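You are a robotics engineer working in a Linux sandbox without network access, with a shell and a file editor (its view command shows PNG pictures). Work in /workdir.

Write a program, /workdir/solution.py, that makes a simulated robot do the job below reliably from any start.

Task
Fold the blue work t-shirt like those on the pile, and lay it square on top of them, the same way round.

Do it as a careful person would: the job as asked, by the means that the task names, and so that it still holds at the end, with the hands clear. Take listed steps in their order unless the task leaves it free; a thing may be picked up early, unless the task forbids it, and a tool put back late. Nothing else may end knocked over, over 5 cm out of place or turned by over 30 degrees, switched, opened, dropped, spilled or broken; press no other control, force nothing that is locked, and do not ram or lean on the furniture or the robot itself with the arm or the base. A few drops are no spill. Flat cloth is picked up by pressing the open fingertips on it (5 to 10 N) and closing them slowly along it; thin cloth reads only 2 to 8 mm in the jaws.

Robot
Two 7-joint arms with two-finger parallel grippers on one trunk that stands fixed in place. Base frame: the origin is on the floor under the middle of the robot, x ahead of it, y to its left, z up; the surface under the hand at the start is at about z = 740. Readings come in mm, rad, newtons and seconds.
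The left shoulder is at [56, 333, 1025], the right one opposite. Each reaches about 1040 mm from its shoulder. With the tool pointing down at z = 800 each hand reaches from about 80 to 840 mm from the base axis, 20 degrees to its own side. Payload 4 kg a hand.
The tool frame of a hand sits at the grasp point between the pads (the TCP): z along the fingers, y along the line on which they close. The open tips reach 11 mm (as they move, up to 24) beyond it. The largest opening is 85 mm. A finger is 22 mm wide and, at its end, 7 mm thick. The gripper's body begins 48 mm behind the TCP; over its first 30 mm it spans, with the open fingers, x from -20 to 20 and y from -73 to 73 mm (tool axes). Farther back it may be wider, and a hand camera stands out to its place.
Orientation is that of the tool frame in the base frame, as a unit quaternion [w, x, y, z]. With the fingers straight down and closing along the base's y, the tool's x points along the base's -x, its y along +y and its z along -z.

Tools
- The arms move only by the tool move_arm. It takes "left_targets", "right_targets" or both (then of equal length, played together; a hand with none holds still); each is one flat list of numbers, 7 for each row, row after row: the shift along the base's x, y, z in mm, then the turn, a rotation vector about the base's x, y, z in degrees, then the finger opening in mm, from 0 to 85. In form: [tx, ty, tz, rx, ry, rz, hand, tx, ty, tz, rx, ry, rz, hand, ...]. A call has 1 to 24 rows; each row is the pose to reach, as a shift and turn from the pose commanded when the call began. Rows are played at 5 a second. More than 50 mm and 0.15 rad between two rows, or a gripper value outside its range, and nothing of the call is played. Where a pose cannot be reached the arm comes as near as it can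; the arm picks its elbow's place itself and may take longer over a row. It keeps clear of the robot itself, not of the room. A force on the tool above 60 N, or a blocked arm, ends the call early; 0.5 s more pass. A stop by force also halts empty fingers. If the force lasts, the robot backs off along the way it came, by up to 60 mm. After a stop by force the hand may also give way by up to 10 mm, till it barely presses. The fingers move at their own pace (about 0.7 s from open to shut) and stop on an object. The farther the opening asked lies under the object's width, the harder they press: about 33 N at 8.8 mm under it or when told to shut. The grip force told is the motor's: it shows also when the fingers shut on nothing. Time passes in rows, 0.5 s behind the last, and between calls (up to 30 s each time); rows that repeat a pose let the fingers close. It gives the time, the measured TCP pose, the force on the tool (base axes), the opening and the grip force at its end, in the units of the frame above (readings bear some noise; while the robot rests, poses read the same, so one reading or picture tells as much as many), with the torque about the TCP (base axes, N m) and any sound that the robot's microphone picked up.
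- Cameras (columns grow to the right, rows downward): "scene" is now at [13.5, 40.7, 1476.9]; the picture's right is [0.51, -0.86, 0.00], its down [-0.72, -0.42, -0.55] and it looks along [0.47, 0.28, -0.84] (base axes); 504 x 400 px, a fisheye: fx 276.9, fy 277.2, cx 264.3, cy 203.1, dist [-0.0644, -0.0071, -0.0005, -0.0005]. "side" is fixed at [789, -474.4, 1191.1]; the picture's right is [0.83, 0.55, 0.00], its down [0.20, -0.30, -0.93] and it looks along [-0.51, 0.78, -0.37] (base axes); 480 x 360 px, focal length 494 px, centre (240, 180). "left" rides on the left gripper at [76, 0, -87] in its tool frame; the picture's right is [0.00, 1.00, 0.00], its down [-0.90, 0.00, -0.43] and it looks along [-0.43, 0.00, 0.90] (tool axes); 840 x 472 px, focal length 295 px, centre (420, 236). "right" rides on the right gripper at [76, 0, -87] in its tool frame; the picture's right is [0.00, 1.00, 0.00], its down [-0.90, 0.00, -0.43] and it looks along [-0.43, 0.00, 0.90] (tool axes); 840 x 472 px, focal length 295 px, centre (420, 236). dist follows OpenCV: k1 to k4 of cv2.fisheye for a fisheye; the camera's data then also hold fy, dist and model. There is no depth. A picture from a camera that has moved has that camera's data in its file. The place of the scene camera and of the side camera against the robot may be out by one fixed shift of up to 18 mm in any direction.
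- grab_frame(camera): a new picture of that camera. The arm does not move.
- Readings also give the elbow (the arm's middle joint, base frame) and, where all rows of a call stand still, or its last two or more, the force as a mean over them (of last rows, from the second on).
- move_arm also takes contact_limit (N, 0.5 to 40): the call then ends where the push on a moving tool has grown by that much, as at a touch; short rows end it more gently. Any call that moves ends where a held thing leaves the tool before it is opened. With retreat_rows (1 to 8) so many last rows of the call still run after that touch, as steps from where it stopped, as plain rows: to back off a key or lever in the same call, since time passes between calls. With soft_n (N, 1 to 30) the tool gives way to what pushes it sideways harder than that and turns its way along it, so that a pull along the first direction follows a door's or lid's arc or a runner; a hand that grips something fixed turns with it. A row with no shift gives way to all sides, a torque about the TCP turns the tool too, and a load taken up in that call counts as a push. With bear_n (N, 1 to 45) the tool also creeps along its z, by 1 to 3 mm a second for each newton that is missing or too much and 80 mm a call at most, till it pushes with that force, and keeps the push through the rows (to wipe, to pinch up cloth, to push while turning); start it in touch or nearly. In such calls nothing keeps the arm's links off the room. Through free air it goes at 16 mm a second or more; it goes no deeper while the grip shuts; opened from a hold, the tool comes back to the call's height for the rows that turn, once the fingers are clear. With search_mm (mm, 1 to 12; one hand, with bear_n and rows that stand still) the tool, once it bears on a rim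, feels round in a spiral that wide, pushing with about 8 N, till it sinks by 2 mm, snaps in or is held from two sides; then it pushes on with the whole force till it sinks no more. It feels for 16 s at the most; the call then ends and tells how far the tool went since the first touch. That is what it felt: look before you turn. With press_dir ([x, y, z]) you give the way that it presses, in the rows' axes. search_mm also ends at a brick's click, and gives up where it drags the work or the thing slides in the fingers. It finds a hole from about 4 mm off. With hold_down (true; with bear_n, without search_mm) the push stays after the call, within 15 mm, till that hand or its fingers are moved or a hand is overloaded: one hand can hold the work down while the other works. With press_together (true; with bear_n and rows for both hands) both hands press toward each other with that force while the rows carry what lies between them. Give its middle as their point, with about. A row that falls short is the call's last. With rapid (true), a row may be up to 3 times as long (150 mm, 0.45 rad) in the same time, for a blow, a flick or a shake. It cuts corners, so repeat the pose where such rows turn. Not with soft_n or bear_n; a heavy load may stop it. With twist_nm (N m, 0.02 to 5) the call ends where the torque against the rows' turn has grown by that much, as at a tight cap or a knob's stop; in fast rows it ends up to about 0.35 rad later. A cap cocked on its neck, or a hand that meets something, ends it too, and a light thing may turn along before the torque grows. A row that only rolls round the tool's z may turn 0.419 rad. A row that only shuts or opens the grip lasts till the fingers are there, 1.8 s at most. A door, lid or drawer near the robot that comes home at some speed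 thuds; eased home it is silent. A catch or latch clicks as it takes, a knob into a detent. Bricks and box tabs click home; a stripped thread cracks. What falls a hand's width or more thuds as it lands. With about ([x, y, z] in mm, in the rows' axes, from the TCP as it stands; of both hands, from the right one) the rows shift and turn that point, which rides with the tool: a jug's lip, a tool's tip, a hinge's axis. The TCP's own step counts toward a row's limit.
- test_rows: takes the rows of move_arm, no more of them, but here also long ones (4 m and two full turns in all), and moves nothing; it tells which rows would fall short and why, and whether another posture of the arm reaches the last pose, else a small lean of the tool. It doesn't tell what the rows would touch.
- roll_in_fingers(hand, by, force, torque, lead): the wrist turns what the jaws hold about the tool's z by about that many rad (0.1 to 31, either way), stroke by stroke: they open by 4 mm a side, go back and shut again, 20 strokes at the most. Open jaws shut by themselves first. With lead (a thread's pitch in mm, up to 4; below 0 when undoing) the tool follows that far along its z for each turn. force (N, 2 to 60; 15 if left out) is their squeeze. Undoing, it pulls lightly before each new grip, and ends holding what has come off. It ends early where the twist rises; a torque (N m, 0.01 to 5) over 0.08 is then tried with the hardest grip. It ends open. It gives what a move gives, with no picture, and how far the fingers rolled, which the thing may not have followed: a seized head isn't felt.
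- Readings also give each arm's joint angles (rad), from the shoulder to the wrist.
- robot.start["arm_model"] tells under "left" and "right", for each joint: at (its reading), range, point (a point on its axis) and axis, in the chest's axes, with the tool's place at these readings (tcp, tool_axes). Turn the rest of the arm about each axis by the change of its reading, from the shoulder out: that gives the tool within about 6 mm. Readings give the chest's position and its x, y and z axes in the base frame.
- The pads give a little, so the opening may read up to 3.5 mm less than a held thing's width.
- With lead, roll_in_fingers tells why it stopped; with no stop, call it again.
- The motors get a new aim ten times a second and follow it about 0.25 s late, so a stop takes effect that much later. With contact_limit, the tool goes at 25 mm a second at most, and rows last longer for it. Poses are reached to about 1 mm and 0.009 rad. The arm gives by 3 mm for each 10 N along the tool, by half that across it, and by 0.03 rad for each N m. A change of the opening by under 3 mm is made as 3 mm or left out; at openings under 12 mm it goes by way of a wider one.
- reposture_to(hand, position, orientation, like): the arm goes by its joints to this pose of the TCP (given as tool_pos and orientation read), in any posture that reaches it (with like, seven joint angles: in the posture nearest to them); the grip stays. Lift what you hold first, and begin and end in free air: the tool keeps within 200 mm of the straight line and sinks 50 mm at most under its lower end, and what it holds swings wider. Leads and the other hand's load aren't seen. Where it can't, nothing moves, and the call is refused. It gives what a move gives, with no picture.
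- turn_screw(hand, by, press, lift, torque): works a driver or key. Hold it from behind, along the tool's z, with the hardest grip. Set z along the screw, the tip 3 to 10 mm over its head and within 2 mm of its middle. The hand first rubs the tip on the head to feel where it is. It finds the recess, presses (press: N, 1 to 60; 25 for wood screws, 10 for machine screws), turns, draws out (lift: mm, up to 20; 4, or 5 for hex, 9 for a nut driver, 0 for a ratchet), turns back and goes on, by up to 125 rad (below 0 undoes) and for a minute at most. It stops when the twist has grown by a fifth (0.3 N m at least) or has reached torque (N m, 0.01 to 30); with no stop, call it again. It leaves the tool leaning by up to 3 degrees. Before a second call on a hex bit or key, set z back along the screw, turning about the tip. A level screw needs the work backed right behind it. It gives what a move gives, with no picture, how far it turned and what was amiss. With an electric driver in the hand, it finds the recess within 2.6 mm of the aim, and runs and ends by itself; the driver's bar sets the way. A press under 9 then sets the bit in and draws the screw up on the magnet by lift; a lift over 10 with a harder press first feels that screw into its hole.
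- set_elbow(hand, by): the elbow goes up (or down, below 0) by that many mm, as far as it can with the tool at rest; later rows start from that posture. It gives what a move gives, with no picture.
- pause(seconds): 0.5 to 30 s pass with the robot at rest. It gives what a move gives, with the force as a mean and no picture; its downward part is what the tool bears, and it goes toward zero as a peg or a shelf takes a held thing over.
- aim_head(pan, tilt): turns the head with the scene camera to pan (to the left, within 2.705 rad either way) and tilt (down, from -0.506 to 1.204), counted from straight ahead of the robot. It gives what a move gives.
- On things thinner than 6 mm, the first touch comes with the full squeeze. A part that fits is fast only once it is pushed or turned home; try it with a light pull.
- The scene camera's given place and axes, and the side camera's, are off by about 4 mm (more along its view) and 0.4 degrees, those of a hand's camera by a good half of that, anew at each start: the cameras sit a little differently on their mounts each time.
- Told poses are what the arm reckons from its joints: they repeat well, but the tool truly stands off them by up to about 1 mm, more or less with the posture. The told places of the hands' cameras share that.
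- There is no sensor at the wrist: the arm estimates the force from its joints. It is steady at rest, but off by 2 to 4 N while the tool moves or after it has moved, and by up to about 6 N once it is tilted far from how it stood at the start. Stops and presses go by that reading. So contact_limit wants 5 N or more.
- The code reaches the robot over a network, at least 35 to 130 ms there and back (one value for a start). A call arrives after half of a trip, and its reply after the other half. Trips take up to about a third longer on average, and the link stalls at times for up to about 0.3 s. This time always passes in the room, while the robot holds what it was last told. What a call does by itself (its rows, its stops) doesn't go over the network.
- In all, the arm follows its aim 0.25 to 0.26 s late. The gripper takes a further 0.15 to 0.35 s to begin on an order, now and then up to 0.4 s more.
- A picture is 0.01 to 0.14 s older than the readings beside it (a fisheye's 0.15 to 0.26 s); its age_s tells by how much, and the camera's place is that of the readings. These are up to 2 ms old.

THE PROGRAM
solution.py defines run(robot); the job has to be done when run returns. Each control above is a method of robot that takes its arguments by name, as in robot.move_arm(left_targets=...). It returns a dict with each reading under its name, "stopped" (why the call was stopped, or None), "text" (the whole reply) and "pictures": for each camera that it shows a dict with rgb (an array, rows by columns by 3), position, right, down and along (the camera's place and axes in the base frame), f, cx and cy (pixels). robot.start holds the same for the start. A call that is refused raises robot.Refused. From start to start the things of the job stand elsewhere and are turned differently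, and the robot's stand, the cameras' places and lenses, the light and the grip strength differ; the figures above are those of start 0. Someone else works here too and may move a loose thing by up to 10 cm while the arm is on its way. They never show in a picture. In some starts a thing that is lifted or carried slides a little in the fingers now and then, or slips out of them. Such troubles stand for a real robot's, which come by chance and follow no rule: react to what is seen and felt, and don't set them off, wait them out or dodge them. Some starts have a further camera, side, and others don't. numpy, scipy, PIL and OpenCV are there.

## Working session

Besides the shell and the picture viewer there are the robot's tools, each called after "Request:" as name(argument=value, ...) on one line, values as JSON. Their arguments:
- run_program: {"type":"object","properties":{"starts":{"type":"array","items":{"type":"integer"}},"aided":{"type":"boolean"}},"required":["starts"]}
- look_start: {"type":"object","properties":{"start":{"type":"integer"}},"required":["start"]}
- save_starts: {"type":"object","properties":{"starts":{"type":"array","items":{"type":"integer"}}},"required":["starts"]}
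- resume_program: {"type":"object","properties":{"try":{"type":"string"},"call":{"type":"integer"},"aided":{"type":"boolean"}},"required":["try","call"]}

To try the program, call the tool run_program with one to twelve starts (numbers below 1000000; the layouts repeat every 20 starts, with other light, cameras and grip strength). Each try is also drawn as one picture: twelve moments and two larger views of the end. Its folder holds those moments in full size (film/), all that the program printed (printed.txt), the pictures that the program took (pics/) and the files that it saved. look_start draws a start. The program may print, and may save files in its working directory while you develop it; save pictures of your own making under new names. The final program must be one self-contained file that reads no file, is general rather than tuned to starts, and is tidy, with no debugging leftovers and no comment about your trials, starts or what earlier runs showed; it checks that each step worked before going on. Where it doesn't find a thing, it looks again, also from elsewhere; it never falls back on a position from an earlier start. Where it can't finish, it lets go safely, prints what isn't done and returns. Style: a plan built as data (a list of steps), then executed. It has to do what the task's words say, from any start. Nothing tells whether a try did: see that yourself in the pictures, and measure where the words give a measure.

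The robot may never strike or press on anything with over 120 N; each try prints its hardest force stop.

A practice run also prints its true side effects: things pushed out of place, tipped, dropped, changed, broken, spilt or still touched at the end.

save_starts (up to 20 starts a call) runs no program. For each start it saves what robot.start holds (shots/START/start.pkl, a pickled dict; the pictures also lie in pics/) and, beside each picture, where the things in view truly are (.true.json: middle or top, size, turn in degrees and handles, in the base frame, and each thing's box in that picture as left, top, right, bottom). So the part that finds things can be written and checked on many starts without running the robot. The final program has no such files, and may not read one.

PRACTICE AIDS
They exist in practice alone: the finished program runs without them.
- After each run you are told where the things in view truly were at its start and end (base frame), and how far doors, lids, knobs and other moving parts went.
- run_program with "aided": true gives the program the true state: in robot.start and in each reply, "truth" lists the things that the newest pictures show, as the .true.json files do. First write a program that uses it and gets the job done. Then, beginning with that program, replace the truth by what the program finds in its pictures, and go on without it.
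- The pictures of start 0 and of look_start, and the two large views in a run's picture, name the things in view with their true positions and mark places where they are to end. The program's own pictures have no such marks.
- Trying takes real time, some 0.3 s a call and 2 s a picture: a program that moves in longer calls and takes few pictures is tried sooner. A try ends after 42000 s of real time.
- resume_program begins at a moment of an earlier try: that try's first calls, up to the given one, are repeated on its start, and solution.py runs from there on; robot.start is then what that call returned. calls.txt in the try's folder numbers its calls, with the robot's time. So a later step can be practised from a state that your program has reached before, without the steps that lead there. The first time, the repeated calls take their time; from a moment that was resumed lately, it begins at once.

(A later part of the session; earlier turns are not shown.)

```bash
cd /workdir/dev; cat e10.py; echo ------------; cat e11.py; echo -----------; cat e5.py; echo ----------; cat e6.py
```

```text
def push(g, y0, y1, x, low=738):
    s = np.sign(y1 - y0)
    a, b = np.array([x, y0]), np.array([x, y1])
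    psi, r = level("right", P(a, low), -90, 0)
    a[1] -= s * 40 * max(0, -s * r.apply([0, 0, 1])[1])
    psi, r = level("right", P(a, low), -90, 0)
    _, r1 = level("right", P(b, low), -90, 0)
    g.go(right=[clear(g, "right"), W(P(a, 860), psi, 85), W(P(a, 790), rot=r)], tag="above")
    g.go(right=W(P(a, low), rot=r), contact_limit=6, step=12, tag="in")
    g.go(right=W(P(b, g.pos["right"][2]), rot=r1), step=14, tag="push")
    g.go(right=[W(g.pos["right"] - [0, s * 8, 0], rot="keep"), W(g.pos["right"] + [0, -s * 8, 110])], tag="out")

def both(g, T, pts, half, psis=None, **kw):
    g.go(**{h: [W(T(x, y + SIDE[h] * half, z), None if psis is None else SIDE[h] * psis) for x, y, z in pts] for h in HANDS}, **kw)

def swap(g, robot, T, v):
    f, ang = heap_frame(robot)
    a, b = f(515, 165), f(458, -38)
    pinch(g, {"left": (a, 0), "right": (b, 0)}, 40)
    A, B = f(600, 240), f(385, 190)
    c = (A + B) / 2
    c[1] = max(c[1], -270); c[0] = max(c[0], T(470, 0, 0)[0])
    c[1] = min(c[1], T(0, 300, 0)[1])
    be = np.radians((bearing("left", c) + bearing("right", c)) / 2)
    e = np.array([np.cos(be), np.sin(be)])
    A, B = c + 118 * e, c - 118 * e
    pl, rl = level("left", P(A, 745), -45); pr, rr = level("right", P(B, 745), 0)
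    pr = np.degrees(be) - 180 + 90
    pr, rr = level("right", P(B, 745), pr)
    mid = (b + B) / 2; mid[0] = min(b[0], B[0]) - 20
    g.go(left=[W(P(a, 790)), W(P((a + A) / 2 + [0, 30], 830), pl), W(P(A, 800)), W(P(A, 748), rot=rl)],
         right=[W(P(b, 790)), W(P(mid, 830), pr), W(P(B, 800)), W(P(B, 748), rot=rr)], tag="wheel")
    g.fingers(HANDS, 40)
    n = np.array([-e[1], e[0]])
    g.go(left=[W(P(A, 860)), W(P(A + 120 * n - 40 * e, 880)), W(P(B + 230 * n + 40 * e, 880))], right=[W(P(B, 860)), W(P(B - 120 * n + 40 * e, 880)), W(P(A - 230 * n - 40 * e, 880))], tag="change")
    g.pic("scene"); g.truth()
    pinch(g, {"right": (A - 4 * n, np.degrees(be) + 45), "left": (B - 4 * n, np.degrees(be) + 90)}, 40)
    g.go(left=[W(P(B, 850)), W(P(B + 90 * n + 20 * e, 950), 0)], right=[W(P(A, 850)), W(P(A - 150 * n - 40 * e, 950), 0)], tag="part")
    yc = 122
    g.go(right=[W(T(400, yc - 250, 1180)), W(T(370, yc - 350, 1290)), W(T(370, yc - 350, 1210)), W(T(600, yc - 280, 1010)), W(T(680, yc - 210, 880)), W(T(680, yc - 210, 770))],
         left=[W(T(400, yc + 150, 1180)), W(T(370, yc + 220, 1250)), W(T(370, yc + 220, 1170)), W(T(600, yc + 240, 980)), W(T(680, yc + 230, 900)), W(T(680, yc + 230, 830))], tag="lay1")
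    g.fingers(HANDS, 40)

def look(g, T, y=122):
    return view(g, *T(365, y, 0)[:2], park=T(400, 620, 1050) if T(0, 0, 0)[1] < -200 else np.array([330.0, 600, 1150]))

def zlay(g, T, v):
    pic, t = look(g, T)
    b, a, _, _, _ = corners(t)
    if a[1] > b[1]:
        raise RuntimeError("not swapped")
    e = unit(b - a); n = np.array([e[1], -e[0]])
    a, b = a + 14 * e + 12 * n, b - 14 * e + 12 * n
    ps = v["psi"]
    pinch(g, {"left": (b, -ps), "right": (a, ps)})
    x0, yc = v["x0"], 122
    both(g, T, [(430, yc, 950), (360, yc, 1250), (x0, yc, 1415)], 208, tag="lift", hold=2)
    g.pic("scene"); g.truth()
    far = v["far"]
    both(g, T, [(x0 + 3, yc, 1375), (x0 + 85, yc, 1300), (x0 + far + 15, yc, 1385 - far), (x0 + far - 40, yc, 1320 - far), (x0 + 170, yc, 815), (x0 + 112, yc, 760)], 208, tag="zlay", step=40)
    release(g, HANDS)

def shape(g, T, y=122):
    pic, t = look(g, T, y)
    x0, y0, _ = T(270, -195, 0); x1, y1, _ = T(980, 480, 0)
    pts = blue_points(pic, x0, x1, y0, y1)
    N = corners(t)[4]
    u = np.array([1.0, 0])
    for _ in range(3):
        l = np.array([-u[1], u[0]]); U, V = (pts - N) @ u, (pts - N) @ l
        vs = np.arange(-110, 111, 10); us = np.array([U[np.abs(V - q) < 5].max() for q in vs])
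        k, c = np.polyfit(vs, us, 1)
        u = unit(u - k * l)
    l = np.array([-u[1], u[0]]); U, V = (pts - N) @ u, (pts - N) @ l
    L = c
    tips = U[np.abs(V) < 110].min()
    edge = lambda s, uu: (s * V[np.abs(U - uu) < 6]).max()
    print("   shape N", N, "dir", round(heading(u), 1), "L", round(L), "tips", round(tips), "left", [round(edge(1, q)) for q in range(50, int(L) - 5, 40)], "right", [round(edge(-1, q)) for q in range(50, int(L) - 5, 40)])
    return N, u, l, L, tips, edge

def sides(g, T, v):
    N, u, l, L, tips, edge = shape(g, T)
    half = v["half"]
    def spot(s, kind):
        if kind == "corner":
            uu = L - 22; vv = edge(s, L - 35) - 16
        elif kind == "sleeve":
            uu = 135; vv = min(edge(s, uu) - 22, 275)
        else:
            uu = 215; vv = edge(s, uu) - 18
        return N + u * uu + l * s * vv, N + u * uu + l * s * (2 * half - vv), vv - half
    def fold(jobs):
        jobs = {h: j for h, j in jobs.items() if j[2] > 0}
        if not jobs:
            return
        pinch(g, {h: (j[0], j[3]) for h, j in jobs.items()})
        for group in ([list(jobs)] if v["sides"] == "pair" else [[h] for h in jobs]):
            g.go(**{h: over(jobs[h][0], jobs[h][1], 15 + 0.8 * jobs[h][2], 760) for h in group}, step=25, tag="fold")
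            g.fingers(group, 32)
            g.go(**{h: [W(g.pos[h] + [0, 0, 70]), W(g.pos[h] + [0, 150 * SIDE[h], 120])] for h in group}, tag="up")
    if v["sides"] == "pair":
        for s in (1, -1):
            near, far = ("left", "right") if s < 0 else ("right", "left")
            fold({far: spot(s, "corner") + (0,), near: spot(s, "sleeve") + (SIDE[near] * 90,)})
            N, u, l, L, tips, edge = shape(g, T)
    else:
        for kind in v["sides"]:
            fold({h: spot(SIDE[h], kind) + (SIDE[h] * v["spsi"] if kind == "corner" else 0,) for h in HANDS})
            N, u, l, L, tips, edge = shape(g, T)
    return N, u, l, L, tips, edge

def place(g, T, v, S):
    N, u, l, L, tips, edge = S
    dx, dy, _ = T(0, 0, 0)
    need = 330 - np.sqrt(1015 ** 2 - (675 + dx - 60) ** 2) - (-352 + 122 + dy)
    shift = need if need > 0 else 0
    if shift:
        g.go(left=W(T(400, 620, 1050)))
        push(g, -508 + dy, -494 + dy + shift, 480 + dx)
        view(g, 370 + dx, -352 + shift + dy)
    ins = v["ins"]
    a, b = N + u * (L - 12) + l * (edge(1, L - 30) - ins), N + u * (L - 12) - l * (edge(-1, L - 30) - ins)
    pinch(g, {"left": (a, 90), "right": (b, -90)}, 44, 740, top=14)
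    half = np.linalg.norm(a - b) / 2
    yc = -352 + shift
    m = (a + b) / 2 - [dx, dy]
    H = L - tips - 12
    both(g, T, [(m[0] - 15, m[1], 830), (m[0] - 110, m[1], 1000), (m[0] - 160, m[1], 800 + H + 10), (640, yc, 800 + H + 10), (668, yc, 795 + H)], half, 90, hold=3, tag="carry")
    g.pic("scene")
    both(g, T, [(665, yc, 775 + H), (590, yc, 705 + H), (375, yc, 850), (318, yc, 792)], half, step=35, tag="lay")
    release(g, HANDS, 40)
    view(g, 365 + dx, yc + dy, park=T(400, 300, 1050))
    if shift:
        push(g, yc + dy + 185, -352 + dy + 152, 480 + dx)
        view(g, 365 + dx, -352 + dy)

VARIANTS = {
    0: dict(psi=50, x0=315, far=400, half=135, sides=("sleeve", "corner"), spsi=90, ins=16),
    13: dict(psi=50, x0=315, far=370, half=135, sides=("corner", "sleeve"), spsi=90, ins=16),
    4: dict(psi=30, x0=315, far=430, half=135, sides="pair", spsi=0, ins=22),
    12: dict(psi=70, x0=315, far=400, half=135, sides=("middle", "corner"), spsi=60, ins=22),
    6: dict(psi=50, x0=315, far=400, half=135, sides=("corner", "sleeve"), spsi=60, ins=16),
    10: dict(psi=50, x0=315, far=400, half=135, sides=("sleeve", "corner"), spsi=60, ins=22),
}

def run(robot):
    g = Rig(robot)
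    k = layout(robot); dx, dy = OFF[k]; v = VARIANTS[k]
    T = lambda x, y, z: np.array([x + dx, y + dy, z], float)
    try:
        g.head(np.arctan2(122 + dy, 500 + dx), 0.9)
        g.post("left", g.pos["left"], 0); g.post("right", g.pos["right"], 0)
        look(g, T, 60)
        swap(g, robot, T, v)
        zlay(g, T, v)
        place(g, T, v, sides(g, T, v))
    except Exception:
        print(traceback.format_exc())
------------

def press(g, spots, z=740, w=85):
    g.go(**{h: [clear(g, h), W(P(p, z + 110), psi, w), W(P(p, z + 20))] for h, (p, psi) in spots.items()}, tag="down")
    for h, (p, psi) in spots.items():
        g.go(**{h: W(P(p, z - 22))}, contact_limit=5, step=10, tag="touch")

def spin(g, c, ang, move=(0, 0)):
    ways = {}
    for h in HANDS:
        z0 = complex(*(g.pos[h][:2] - c))
        ways[h] = []
        for k in np.linspace(0, 1, 7)[1:]:
            z = z0 * np.exp(1j * np.radians(ang * k))
            ways[h].append(W(P(c + np.array(move) * k + [z.real, z.imag], g.pos[h][2]), g.psi[h] + ang * k))
    g.go(**ways, step=25, bear_n=4, press_dir=[0, 0, -1], tag="spin")
    g.go(**{h: W(g.pos[h] + [0, 0, 90]) for h in HANDS}, tag="up")

def run(robot):
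    g = Rig(robot)
    dx, dy = -100, -100
    T = lambda x, y, z: np.array([x + dx, y + dy, z], float)
    V = lambda: view(g, 380 + dx, 100 + dy, park=T(380, 560, 1100))
    press(g, {"right": (T(650, 20, 0)[:2], 0)})
    g.go(right=W(g.pos["right"] + [-220, 60, 0]), step=25, bear_n=4, tag="slide")
    g.go(right=W(g.pos["right"] + [0, 0, 100]))
    pic, t = V()
    for turn in range(2):
        pts = blue_points(pic, 270 + dx, 980 + dx, -195 + dy, 480 + dy)
        c = pts.mean(0)
        ang = heading(c - corners(t)[4])
        e = np.array([np.cos(np.radians(ang)), np.sin(np.radians(ang))]); l = np.array([-e[1], e[0]])
        cands = [c + a * e + b * l for a in (-95, 125) for b in (-95, 95)]
        L = min(cands, key=lambda p: abs(heading(p - c) - 45)); R = min(cands, key=lambda p: abs(heading(c - p) - 45))
        print(c, ang, L, R)
        press(g, {"left": (L, 45), "right": (R, -135)})
        spin(g, c, 90, T(540, 110, 0)[:2] - c)
        pic, t = V()
-----------

def unit(v):
    v = np.asarray(v, float); return v / np.linalg.norm(v)

def s1(g, robot, T, ends):
    f, ang = heap_frame(robot)
    a, b = f(515, 165), f(458, -38)
    g.head(0, 0.9)
    g.post("left", g.pos["left"], 0); g.post("right", g.pos["right"], 0)
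    g.go(left=(P(a, 920), 0, 40), right=(P(b, 920), 0, 40))
    g.pinch({"left": (a, 0), "right": (b, 0)}, 40)
    la, lb = ends
    g.go(left=[(P(a, 950),), (T(400, 390, 1200),), (T(370, 470, 1310),), (T(370, 470, 1230),), (T(600, 400, 1030),), (T(*la, 900),), (T(*la, 790),)],
         right=[(P(b, 950),), (T(400, -30, 1200),), (T(370, -100, 1270),), (T(370, -100, 1190),), (T(600, -130, 1000),), (T(*lb, 920),), (T(*lb, 850),)], tag="lay1")
    g.fingers(HANDS, 40)
    g.go(left=[(T(*la, 920),), (T(430, 330, 1000),)], right=[(T(*lb, 950),), (T(430, -160, 1000),)])
    g.pic("scene")
    return g.truth()

def look(g, T):
    g.go(left=(T(400, 400, 1100), 0, None, 0), right=(T(430, -330, 1100), 0, None, 0), tag="away")
    g.pic("scene")
    return g.truth()

def corners(t):
    return [np.array(c[:2], float) for c in t["own_corners"]] + [np.array(t["neck"][:2], float)]

def over(p, q, h, z=778):
    p, q = np.asarray(p)[:2], np.asarray(q)[:2]
    return [(P(p + (q - p) * s, 768 + (z - 768) * s + h * k),) for s, k in ((0.12, 0.45), (0.35, 0.9), (0.55, 1.0), (0.8, 0.65), (1.0, 0.0))]

def release(g, hands, w=32, up=90):
    g.fingers(hands, w)
    g.go(**{h: (g.pos[h] + [0, 0, up],) for h in hands}, tag="up")

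def pinch(g, spots, w=34, z=740, force=6):
    g.go(**{h: [(np.r_[g.pos[h][:2], max(g.pos[h][2], 900)],), (P(xy, 900), psi, w), (P(xy, z + 28), psi, w)] for h, (xy, psi) in spots.items()}, tag="down")
    g.fingers(spots, 0, bear_n=force, press_dir=[0, 0, -1])

def transport(g, T, p, psi0, toward, psi1, w, z):
    pinch(g, {"right": (p, psi0)}, w, z)
    g.go(right=[(P(p + toward * 30, 850),), (P(p + toward * 150, 1050),), (P(p + toward * 180, 1210),), (T(620, -352, 1220), psi1)], hold=3, tag="carry")
    g.pic("scene"); g.pic("side")
    g.go(right=[(T(700, -352, 1200),), (T(690, -352, 1170),), (T(600, -352, 1105),), (T(380, -352, 880),), (T(312, -352, 815),)], step=35, tag="lay")
    release(g, ["right"], 45, 120)
    g.go(right=(T(430, -352, 1150), 0, 85, 25), left=(T(400, 400, 1100), 0))
    g.pic("right"); g.pic("scene"); g.truth()

def alpha(g, robot, T, v):
    t = s1(g, robot, T, ((680, 330), (690, -130)))
    b, a, _, _, _ = corners(t)
    e = unit(a - b); n = np.array([e[1], -e[0]])
    a, b = a - 14 * e + 12 * n, b + 14 * e + 12 * n
    ps = v["psi"]
    pinch(g, {"left": (a, -ps), "right": (b, ps)})
    w = 208
    if v["lay"] == "slow":
        mid = [(520, 80, 1000), (750, 20, 1330), (930, -10, 1430), (935, -10, 1430), (930, -10, 1395), (850, 0, 1320), (420, 45, 880), (330, 50, 785)]
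    else:
        mid = [(480, 80, 1000), (520, 30, 1300), (540, 20, 1435), (870, -5, 1435), (430, 45, 900), (335, 50, 785)]
    g.go(left=[(T(x, y + w, z),) for x, y, z in mid[:3]], right=[(T(x, y - w, z),) for x, y, z in mid[:3]], tag="lift")
    g.pic("scene")
    g.go(left=[(T(x, y + w, z),) for x, y, z in mid[3:]], right=[(T(x, y - w, z),) for x, y, z in mid[3:]], tag="lay2", step=49)
    g.pic("scene"); g.truth()
    d = v["hem"]
    g.go(left=[(T(330, 50 + w, 790), 0)], right=[(T(330, 50 - w, 790), 0)])
    g.go(left=over(T(330, 50 + w, 0), T(330, 50 + d, 0), 60), right=over(T(330, 50 - w, 0), T(330, 50 - d, 0), 60), step=30, tag="corners")
    release(g, HANDS)
    t = look(g, T)
    b, a, A, B, N = corners(t)
    hem = (a + b) / 2; u = unit(hem - N); l = np.array([u[1], -u[0]]) * np.sign(u[0]) * -1
    l = np.array([-u[1], u[0]]); l *= np.sign(l[1])
    for s, tip in ((-1, B), (1, A)):
        reach = (tip - N) @ l * s
        pv = max(205, reach - 35) if v["tip"] else 205
        p = N + u * (120 if v["tip"] else 140) + l * s * pv
        q = p - l * s * 2 * (pv - 133)
        h = "left" if s > 0 and not v["solo"] else "right"
        pinch(g, {h: (p, bearing(h, p))})
        g.go(**{h: over(p, q, 0.8 * (pv - 133))}, step=30, tag="sleeve")
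        release(g, [h])
        t = look(g, T)
    b, a, A, B, N = corners(t)
    hem = (a + b) / 2; u = unit(hem - N); L = (hem - N) @ u + 20
    go = 2 * (L - 18 - 352)
    if v["one"]:
        spots = {"right": (hem - 18 * u, 90)}
    else:
        spots = {"left": (hem - 18 * u + l * 95, 90), "right": (hem - 18 * u - l * 95, -90)}
    pinch(g, spots, z=745)
    g.go(**{h: over(p, p - u * go, 170, 790) for h, (p, _) in spots.items()}, step=40, tag="hemfold")
    release(g, list(spots))
    look(g, T)
    transport(g, T, N + u * (340 - v["inset"]), 90, -u, -90, v["open"], 755)

def gamma(g, robot, T, v):
    t = s1(g, robot, T, ((690, 200), (540, -130)))
    b, a, A, B, N = corners(t)
    e = unit(a - b); n = np.array([e[1], -e[0]])
    a = a - 12 * e + 14 * n
    p = A + 18 * unit(np.array(t["centre"][:2]) - A)
    pinch(g, {"left": (a, -20), "right": (p, bearing("right", p))})
    dz = v["dz"]; yl = 405; yr = yl - np.sqrt(485 ** 2 - dz ** 2)
    x = v["x"]
    g.go(left=[(P(a, 950),), (T(450, yl, 1150), -60), (T(x, yl, 1440 - dz), -90)], right=[(P(p + [0, -60], 980),), (T(500, yr + 40, 1250), 60), (T(x, yr, 1440), 90)], hold=2, tag="lift")
    g.head(0, 0.5); g.pic("scene"); g.pic("side"); g.truth(); g.head(0, 0.9)
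    top = 1400
    g.go(left=[(T(x, yl, top - dz),), (T(x + 90, yl, top - 70 - dz),), (T(730, yl, 850),)], right=[(T(x, yr, top),), (T(x + 90, yr, top - 70),), (T(740, yr, 850 + max(dz, 90)),)], tag="lay2")
    g.pic("scene"); t = g.truth()
    b, _, _, B, N = corners(t)
    fl = b[0] + 217 + 135; fr = N[0] + 135
    g.go(left=([fl - 68, g.pos["left"][1], 778],), right=([fr - 175, g.pos["right"][1], 780],), step=30, tag="farfold")
    release(g, HANDS)
    t = look(g, T)
    b, a, A, B, N = corners(t)
    p = B + [22, 14]; p[0] = max(p[0], T(318, 0, 0)[0])
    b0 = b + [12, -14]
    pinch(g, {"left": (b0, -90), "right": (p, 90)})
    nl = b[0] + 217 - 133; nr = N[0] - 133
    g.go(left=over(b0, [2 * nl - b0[0], b0[1]], 60), right=over(p, [2 * nr - p[0], p[1]], 130, 786), step=30, tag="nearfold")
    release(g, HANDS)
    t = look(g, T)
    b, a, A, B, N = corners(t)
    hem = (a + b) / 2; u = unit(hem - N); L = (hem - N) @ u + 20; l = np.array([u[1], -u[0]])
    go = 2 * (L - 18 - 352)
    if v["one"]:
        spots = {"right": (hem - 18 * u, bearing("right", hem))}
    else:
        spots = {"left": (hem - 18 * u - l * 100, 160), "right": (hem - 18 * u + l * 100, bearing("right", hem + l * 100))}
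    pinch(g, spots, z=745)
    g.go(**{h: over(p, p - u * go, 170, 790) for h, (p, _) in spots.items()}, step=40, tag="hemfold")
    release(g, list(spots))
    look(g, T)
    transport(g, T, N + u * (340 - v["inset"]), 0, -u, -90, v["open"], 755)

VARIANTS = {
    0: (alpha, dict(psi=60, lay="slow", hem=70, tip=0, solo=0, one=0, inset=10, open=60)),
    8: (alpha, dict(psi=45, lay="swing", hem=70, tip=1, solo=0, one=0, inset=30, open=50)),
    11: (alpha, dict(psi=90, lay="swing", hem=60, tip=0, solo=0, one=1, inset=10, open=60)),
    4: (alpha, dict(psi=45, lay="slow", hem=60, tip=1, solo=1, one=0, inset=20, open=80)),
    5: (alpha, dict(psi=20, lay="swing", hem=70, tip=0, solo=1, one=0, inset=10, open=45)),
    12: (alpha, dict(psi=60, lay="slow", hem=70, tip=1, solo=1, one=1, inset=30, open=50)),
    13: (gamma, dict(dz=90, x=250, one=1, inset=10, open=60)),
    17: (gamma, dict(dz=40, x=250, one=1, inset=30, open=50)),
    3: (gamma, dict(dz=90, x=250, one=0, inset=10, open=60)),
    2: (gamma, dict(dz=40, x=260, one=0, inset=20, open=80)),
    9: (gamma, dict(dz=90, x=300, one=0, inset=10, open=45)),
    10: (gamma, dict(dz=10, x=250, one=0, inset=30, open=50)),
}

def run(robot):
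    g = Rig(robot)
    k = layout(robot)
    dx, dy = OFF[k]
    T = lambda x, y, z: np.array([x + dx, y + dy, z], float)
    f, v = VARIANTS[k]
    f(g, robot, T, v)
----------

def sides(g):
    dx, dy = 0, -100
    T = lambda x, y, z: np.array([x + dx, y + dy, z], float)
    V = lambda: view(g, T(560, 0, 1230), park=T(380, 480, 1100))
    g.go(left=(T(330, 258, 792), 70), right=(T(330, -158, 792), -70))
    g.go(left=over(T(330, 258, 0), T(330, 120, 0), 50, z0=790), right=over(T(330, -158, 0), T(330, -25, 0), 50, z0=790), step=30, tag="corners")
    release(g, HANDS)
    b, a, A, B, N = corners(V())
    u = unit((a + b) / 2 - N); l = np.array([u[1], -u[0]]); l *= np.sign(l[1])
    for s, uu, pv in ((1, 232, 248), (1, 110, 235), (-1, 125, 255), (-1, 235, 225)):
        p = N + u * uu + l * s * pv
        q = p - l * s * 2 * (pv - 138)
        pinch(g, {"right": (p, bearing("right", p))}, talk=uu == 232)
        g.go(right=(g.pos["right"] + [0, 0, 8],)); g.fingers(["right"], 0)
        g.go(right=over(p, q, 0.9 * (pv - 138)), step=30, tag="sleeve")
        release(g, ["right"])
        V()

def carry(g):
    dx, dy = -100, -100
    T = lambda x, y, z: np.array([x + dx, y + dy, z], float)
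    view(g, T(640, 0, 1200))
    p = np.array([530.0, -70.0]); toward = np.array([1.0, 0])
    pinch(g, {"right": (p, 90)}, 50, 740, top=10)
    g.go(right=[(P(p + toward * 30, 850),), (P(p + toward * 120, 1000),)], tag="carry"); g.pic("scene")
    g.go(right=[(P(p + toward * 150, 1180),), (T(620, -352, 1190), -90)], hold=3, tag="carry")
    g.pic("scene"); g.pic("side")
    g.go(right=[(T(660, -352, 1170),), (T(650, -352, 1140),), (T(560, -352, 1075),), (T(380, -352, 880),), (T(320, -352, 815),)], step=35, tag="lay")
    release(g, ["right"], 45, 120)
    view(g, T(430, -352, 1150))

def run(robot):
    g = Rig(robot)
    (sides if robot.start["t"] < 100 else carry)(g)
```

```bash
cd /workdir; cat dev/seq.py dev/views.py dev/mont.py dev/lg.sh dev/dry.py dev/geo.py dev/mk.sh; ls runs/007_start4 runs/007_start4/pics runs/008_start12/pics runs/015_start4/pics runs/014_start0/pics
```

```text
import sys,glob; sys.path.insert(0,'/workdir/dev')
from geo import *; from mont import mont
OFF = {0:(0,0),1:(0,-400),2:(-50,-150),3:(0,-100),4:(-100,-100),5:(-100,-100),6:(-50,-450),7:(-50,-350),8:(0,0),9:(-100,-100),10:(0,-300),11:(0,0),12:(0,-100),13:(0,0),14:(-100,-100),15:(50,-550),16:(-100,-100),17:(0,0),18:(-100,-400),19:(-100,-450)}
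# usage: seq.py RUN idx,idx width starts...   (right-hand looks, T frame, window centred under the camera)
run=sys.argv[1]; idx=[int(i) for i in sys.argv[2].split(',')]; w=int(sys.argv[3]); ims=[];lab=[]
for k in sys.argv[4:]:
    fs=[f for f in sorted(glob.glob(f'/workdir/runs/{run}_start{k}/pics/*_right.png')) if '/000_' not in f]
    dx,dy=OFF[int(k)%20]
    for i in idx:
        if i>=len(fs): ims.append(np.zeros((560,720,3),np.uint8)); lab.append('-'); continue
        c=load(fs[i]); c['position']=c['position']-[dx,dy,0]; y=int(round(c['position'][1]/10)*10); z=748 if y>-100 else 782
        o=ortho(c,260,820,y-360,y+360,z,1.0); o=np.clip(255*(o/255.)**0.75,0,255).astype(np.uint8)
        ims.append(grid(o,260,820,y-360,y+360,1.0)); lab.append(f'{k}:'+fs[i].split('/')[-1][:3])
mont(ims,'/workdir/v/m.png',len(idx),w,lab)
import sys,glob; sys.path.insert(0,'/workdir/dev')
from geo import *; from mont import mont
OFF = {0:(0,0),1:(0,-400),2:(-50,-150),3:(0,-100),4:(-100,-100),5:(-100,-100),6:(-50,-450),7:(-50,-350),8:(0,0),9:(-100,-100),10:(0,-300),11:(0,0),12:(0,-100),13:(0,0),14:(-100,-100),15:(50,-550),16:(-100,-100),17:(0,0),18:(-100,-400),19:(-100,-450)}
# usage: views.py cols width y0 y1 file...
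n,w,y0,y1=map(int,sys.argv[1:5]); ims=[];lab=[]
for f in sys.argv[5:]:
    k=int(f.split('_start')[1].split('/')[0]); dx,dy=OFF[k%20]
    c=load(f); c['position']=c['position']-[dx,dy,0]
    o=ortho(c,270,1010,y0,y1,748,1.0); o=np.clip(255*(o/255.)**0.75,0,255).astype(np.uint8)
    ims.append(grid(o,270,1010,y0,y1,1.0)); lab.append(f'{k}:'+f.split('/')[-1][:-4])
mont(ims,'/workdir/v/m.png',n,w,lab)
import sys,cv2,numpy as np,glob,os
def mont(files,out,n=3,w=600,labels=None):
    ims=[]
    for i,f in enumerate(files):
        im=cv2.imread(f) if isinstance(f,str) else f
        im=cv2.resize(im,(w,int(im.shape[0]*w/im.shape[1])),interpolation=cv2.INTER_AREA if im.shape[1]>w else cv2.INTER_CUBIC)
        lab=labels[i] if labels else (('/'.join(f.split('/')[-3::2])) if isinstance(f,str) else str(i))
        cv2.putText(im,lab,(4,16),0,0.5,(0,0,0),3);cv2.putText(im,lab,(4,16),0,0.5,(0,255,255),1)
        ims.append(im)
    rows=[]
    for k in range(0,len(ims),n):
        r=ims[k:k+n];h=max(i.shape[0] for i in r)
        r=[np.pad(i,((0,h-i.shape[0]),(0,0),(0,0))) for i in r]
        while len(r)<n: r.append(r[0]*0)
        rows.append(np.hstack(r))
    cv2.imwrite(out,np.vstack(rows))
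if __name__=='__main__':
    mont(sys.argv[3:],'/workdir/v/m.png',int(sys.argv[1]),int(sys.argv[2]))
#!/bin/bash
r=$1; shift
for k in "$@"; do echo "== $k"; sed -E 's/real [0-9]+ //; s/F \[[^]]*\] //g; s/stopped in row [0-9]+ \([a-z]+ hand\): the force on the tool changed by as much as/TOUCH/' /workdir/runs/${r}_start$k/log.txt | cut -c1-230; done
import sys,pickle,runpy,numpy as np,json,glob,os,cv2
from scipy.spatial.transform import Rotation as Rot
OFF = {0:(0,0),1:(0,-400),2:(-50,-150),3:(0,-100),4:(-100,-100),5:(-100,-100),6:(-50,-450),7:(-50,-350),8:(0,0),9:(-100,-100),10:(0,-300),11:(0,0),12:(0,-100),13:(0,0),14:(-100,-100),15:(50,-550),16:(-100,-100),17:(0,0),18:(-100,-400),19:(-100,-450)}
class Fake:
    class Refused(Exception): pass
    def __init__(s,k):
        s.start=pickle.load(open(f'/workdir/shots/{k}/start.pkl','rb'))
        s.start['truth']=json.load(open(f'/workdir/shots/{k}/pics/000_scene.true.json'))['things']
        s.st=dict(s.start); s.off=np.array(OFF[k],float); s.looks=0
    def move_arm(s,**kw):
        for h in('left','right'):
            if h+'_targets' in kw:
                r=np.array(kw[h+'_targets']).reshape(-1,7);assert len(r)<=24
                a=np.vstack([np.zeros(7),r]);m=3 if kw.get('rapid') else 1
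                assert np.linalg.norm(np.diff(a[:,:3],axis=0),axis=1).max()<=50*m,'step'
                R=Rot.from_rotvec(a[:,3:6],degrees=True);assert (R[1:]*R[:-1].inv()).magnitude().max()<=0.15*m,'turn'
                q=s.st[h+'_orientation'];q0=Rot.from_quat(list(q[1:])+[q[0]])
                wr=np.array(s.st[h+'_tool_pos'])+a[:,:3]-(R*q0).apply([0,0,310.])
                n=np.linalg.norm(wr-[60,330 if h=='left' else -330,1025],axis=1)
                if n.max()>728 or n.min()<250: print('  reach',h,round(n.min()),round(n.max()),'t',round(s.st['t']),np.round(np.array(s.st[h+'_tool_pos'])+r[-1,:3]))
                s.st[h+'_tool_pos']=list(np.array(s.st[h+'_tool_pos'])+r[-1,:3]);n=len(r)
                q=(R[-1]*q0).as_quat();s.st[h+'_orientation']=[q[3],*q[:3]]
        s.st['t']+=n*0.2+0.6
        return dict(s.st)
    def reposture_to(s,hand,position,orientation,like=None):
        s.st[hand+'_tool_pos']=position;s.st[hand+'_orientation']=orientation;return dict(s.st)
    def grab_frame(s,camera):
        if camera=='right': s.looks+=1
        o=s.off; im=np.full((1000,1000,3),(200,170,120),np.uint8)
        w=235 if s.looks<5 else 140
        poly=np.array([[320,42],[340,122],[320,202],[400,122+w+25],[590,122+w+20],[600,122+w],[688,122+w],[688,122-w],[600,122-w],[590,122-w-20],[400,122-w-25]],float)
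        cv2.fillPoly(im,[np.c_[500+122-poly[:,1],1000-poly[:,0]].astype(np.int32)],(50,80,150))
        pic=dict(rgb=im,position=[500+o[0],122+o[1],1745],right=[0,-1,0],down=[-1,0,0],along=[0,0,-1],f=1000,cx=500,cy=500)
        if s.looks>=2:
            s.st['truth']=[dict(name='work',centre=[500,0,0],own_corners=[[*(p+o),742] for p in np.array([[400,320],[400,-80],[680,-100],[680,350]])],neck=[*(o+[340,122]),742],lies_open=0)]
        return {**s.st,'pictures':{camera:pic}}
    def __getattr__(s,n): return lambda **k: dict(s.st)
os.makedirs('/tmp/dry',exist_ok=True);os.chdir('/tmp/dry')
for k in sys.argv[1:]:
    f=Fake(int(k));runpy.run_path('/workdir/solution.py')['run'](f);print(k,'ok',f.st['t']); os.system('grep -A12 Traceback log.txt')
import json,cv2,numpy as np,pickle
def load(png):
    c=json.load(open(png[:-4]+'.json'))
    for k in ('position','right','down','along'): c[k]=np.array(c[k],float)
    c['rgb']=cv2.imread(png)[:,:,::-1].copy()
    return c
def project(c,P):
    d=np.asarray(P,float)-c['position']
    x,y,z=d@c['right'],d@c['down'],d@c['along']
    if c.get('model')=='fisheye':
        r=np.hypot(x,y)+1e-9;th=np.arctan2(r,z);k=c['dist']
        td=th*(1+k[0]*th**2+k[1]*th**4+k[2]*th**6+k[3]*th**8)
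        return np.stack([c['cx']+c['f']*td*x/r,c['cy']+c['fy']*td*y/r],-1)
    z=np.maximum(z,1e-3)
    return np.stack([c['cx']+c['f']*x/z,c['cy']+c['f']*y/z],-1)
def ortho(c,x0,x1,y0,y1,z=742,res=1.0):
    xs=np.arange(x1,x0,-res);ys=np.arange(y1,y0,-res)
    X,Y=np.meshgrid(xs,ys,indexing='ij')
    uv=project(c,np.stack([X,Y,X*0+z],-1)).astype(np.float32)
    return cv2.remap(c['rgb'],uv[...,0],uv[...,1],cv2.INTER_CUBIC)
def grid(im,x0,x1,y0,y1,res=1.0,step=100):
    im=np.ascontiguousarray(im[:,:,::-1]);o=im.copy()
    for x in range(int(np.ceil(x0/step))*step,int(x1),step):
        r=int((x1-x)/res);cv2.line(o,(0,r),(im.shape[1],r),(255,255,255),1)
    for y in range(int(np.ceil(y0/step))*step,int(y1),step):
        q=int((y1-y)/res);cv2.line(o,(q,0),(q,im.shape[0]),(255,255,255),1)
    im=cv2.addWeighted(im,0.75,o,0.25,0)
    for x in range(int(np.ceil(x0/step))*step,int(x1),step):
        cv2.putText(im,str(x),(2,int((x1-x)/res)-2),0,0.4,(0,255,255),1)
    for y in range(int(np.ceil(y0/step))*step,int(y1),step):
        cv2.putText(im,str(y),(int((y1-y)/res)+2,im.shape[0]-4),0,0.4,(0,255,255),1)
    return im
#!/bin/bash
cat "$@" > /workdir/solution.py
runs/007_start4:
calls.txt
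film
film.png
log.txt
pics
printed.txt
solution.py

runs/007_start4/pics:
000_left.json
000_left.png
000_right.json
000_right.png
000_scene.json
000_scene.png
000_side.json
000_side.png
015_scene.json
015_scene.png
021_scene.json
021_scene.png
025_scene.json
025_scene.png
032_scene.json
032_scene.png
041_scene.json
041_scene.png
051_scene.json
051_scene.png
060_scene.json
060_scene.png
066_scene.json
066_scene.png
067_side.json
067_side.png
073_right.json
073_right.png
074_scene.json
074_scene.png

runs/008_start12/pics:
026_scene.json
026_scene.png
034_right.json
034_right.png
046_right.json
046_right.png
059_right.json
059_right.png
071_right.json
071_right.png
083_right.json
083_right.png

runs/014_start0/pics:
000_left.json
000_left.png
000_right.json
000_right.png
000_scene.json
000_scene.png
000_side.json
000_side.png
007_right.json
007_right.png
018_scene.json
018_scene.png
033_right.json
033_right.png
041_scene.json
041_scene.png
049_right.json
049_right.png
064_right.json
064_right.png
079_right.json
079_right.png
088_scene.json
088_scene.png
094_right.json
094_right.png

runs/015_start4/pics:
063_scene.json
063_scene.png
071_right.json
071_right.png
080_right.json
080_right.png
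088_right.json
088_right.png
```

View /workdir/start0/pics/000_scene.png

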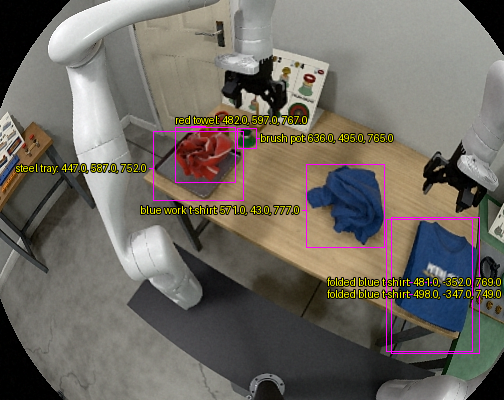

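```bash
cd /workdir; cat dev/stages.py; python3 dev/views.py 3 520 -300 440 runs/008_start12/pics/0{34,46,59,71,83}_right.png runs/015_start4/pics/071_right.png; cp v/m.png v/a.png; python3 dev/seq.py 014 0,1 500 0 4 6; cp v/m.png v/b.png
```

```text
import sys,glob; sys.path.insert(0,'/workdir/dev')
from geo import *; from mont import mont
OFF = {0:(0,0),1:(0,-400),2:(-50,-150),3:(0,-100),4:(-100,-100),5:(-100,-100),6:(-50,-450),7:(-50,-350),8:(0,0),9:(-100,-100),10:(0,-300),11:(0,0),12:(0,-100),13:(0,0),14:(-100,-100),15:(50,-550),16:(-100,-100),17:(0,0),18:(-100,-400),19:(-100,-450)}
# usage: stages.py RUN idx,idx,.. width start...
run=sys.argv[1]; idx=[int(i) for i in sys.argv[2].split(',')]; w=int(sys.argv[3])
ims=[];lab=[]
for k in sys.argv[4:]:
    fs=sorted(glob.glob(f'/workdir/runs/{run}_start{k}/pics/*_scene.png'))
    dx,dy=OFF[int(k)%20]
    for i in idx:
        if i>=len(fs): ims.append(np.zeros((385,500,3),np.uint8)); lab.append('-'); continue
        c=load(fs[i]); c['position']=c['position']-[dx,dy,0]
        ims.append(grid(ortho(c,250,1020,-520,480,745,2.0),250,1020,-520,480,2.0)); lab.append(f'{k}:{i}')
mont(ims,'/workdir/v/m.png',len(idx),w,lab)
```

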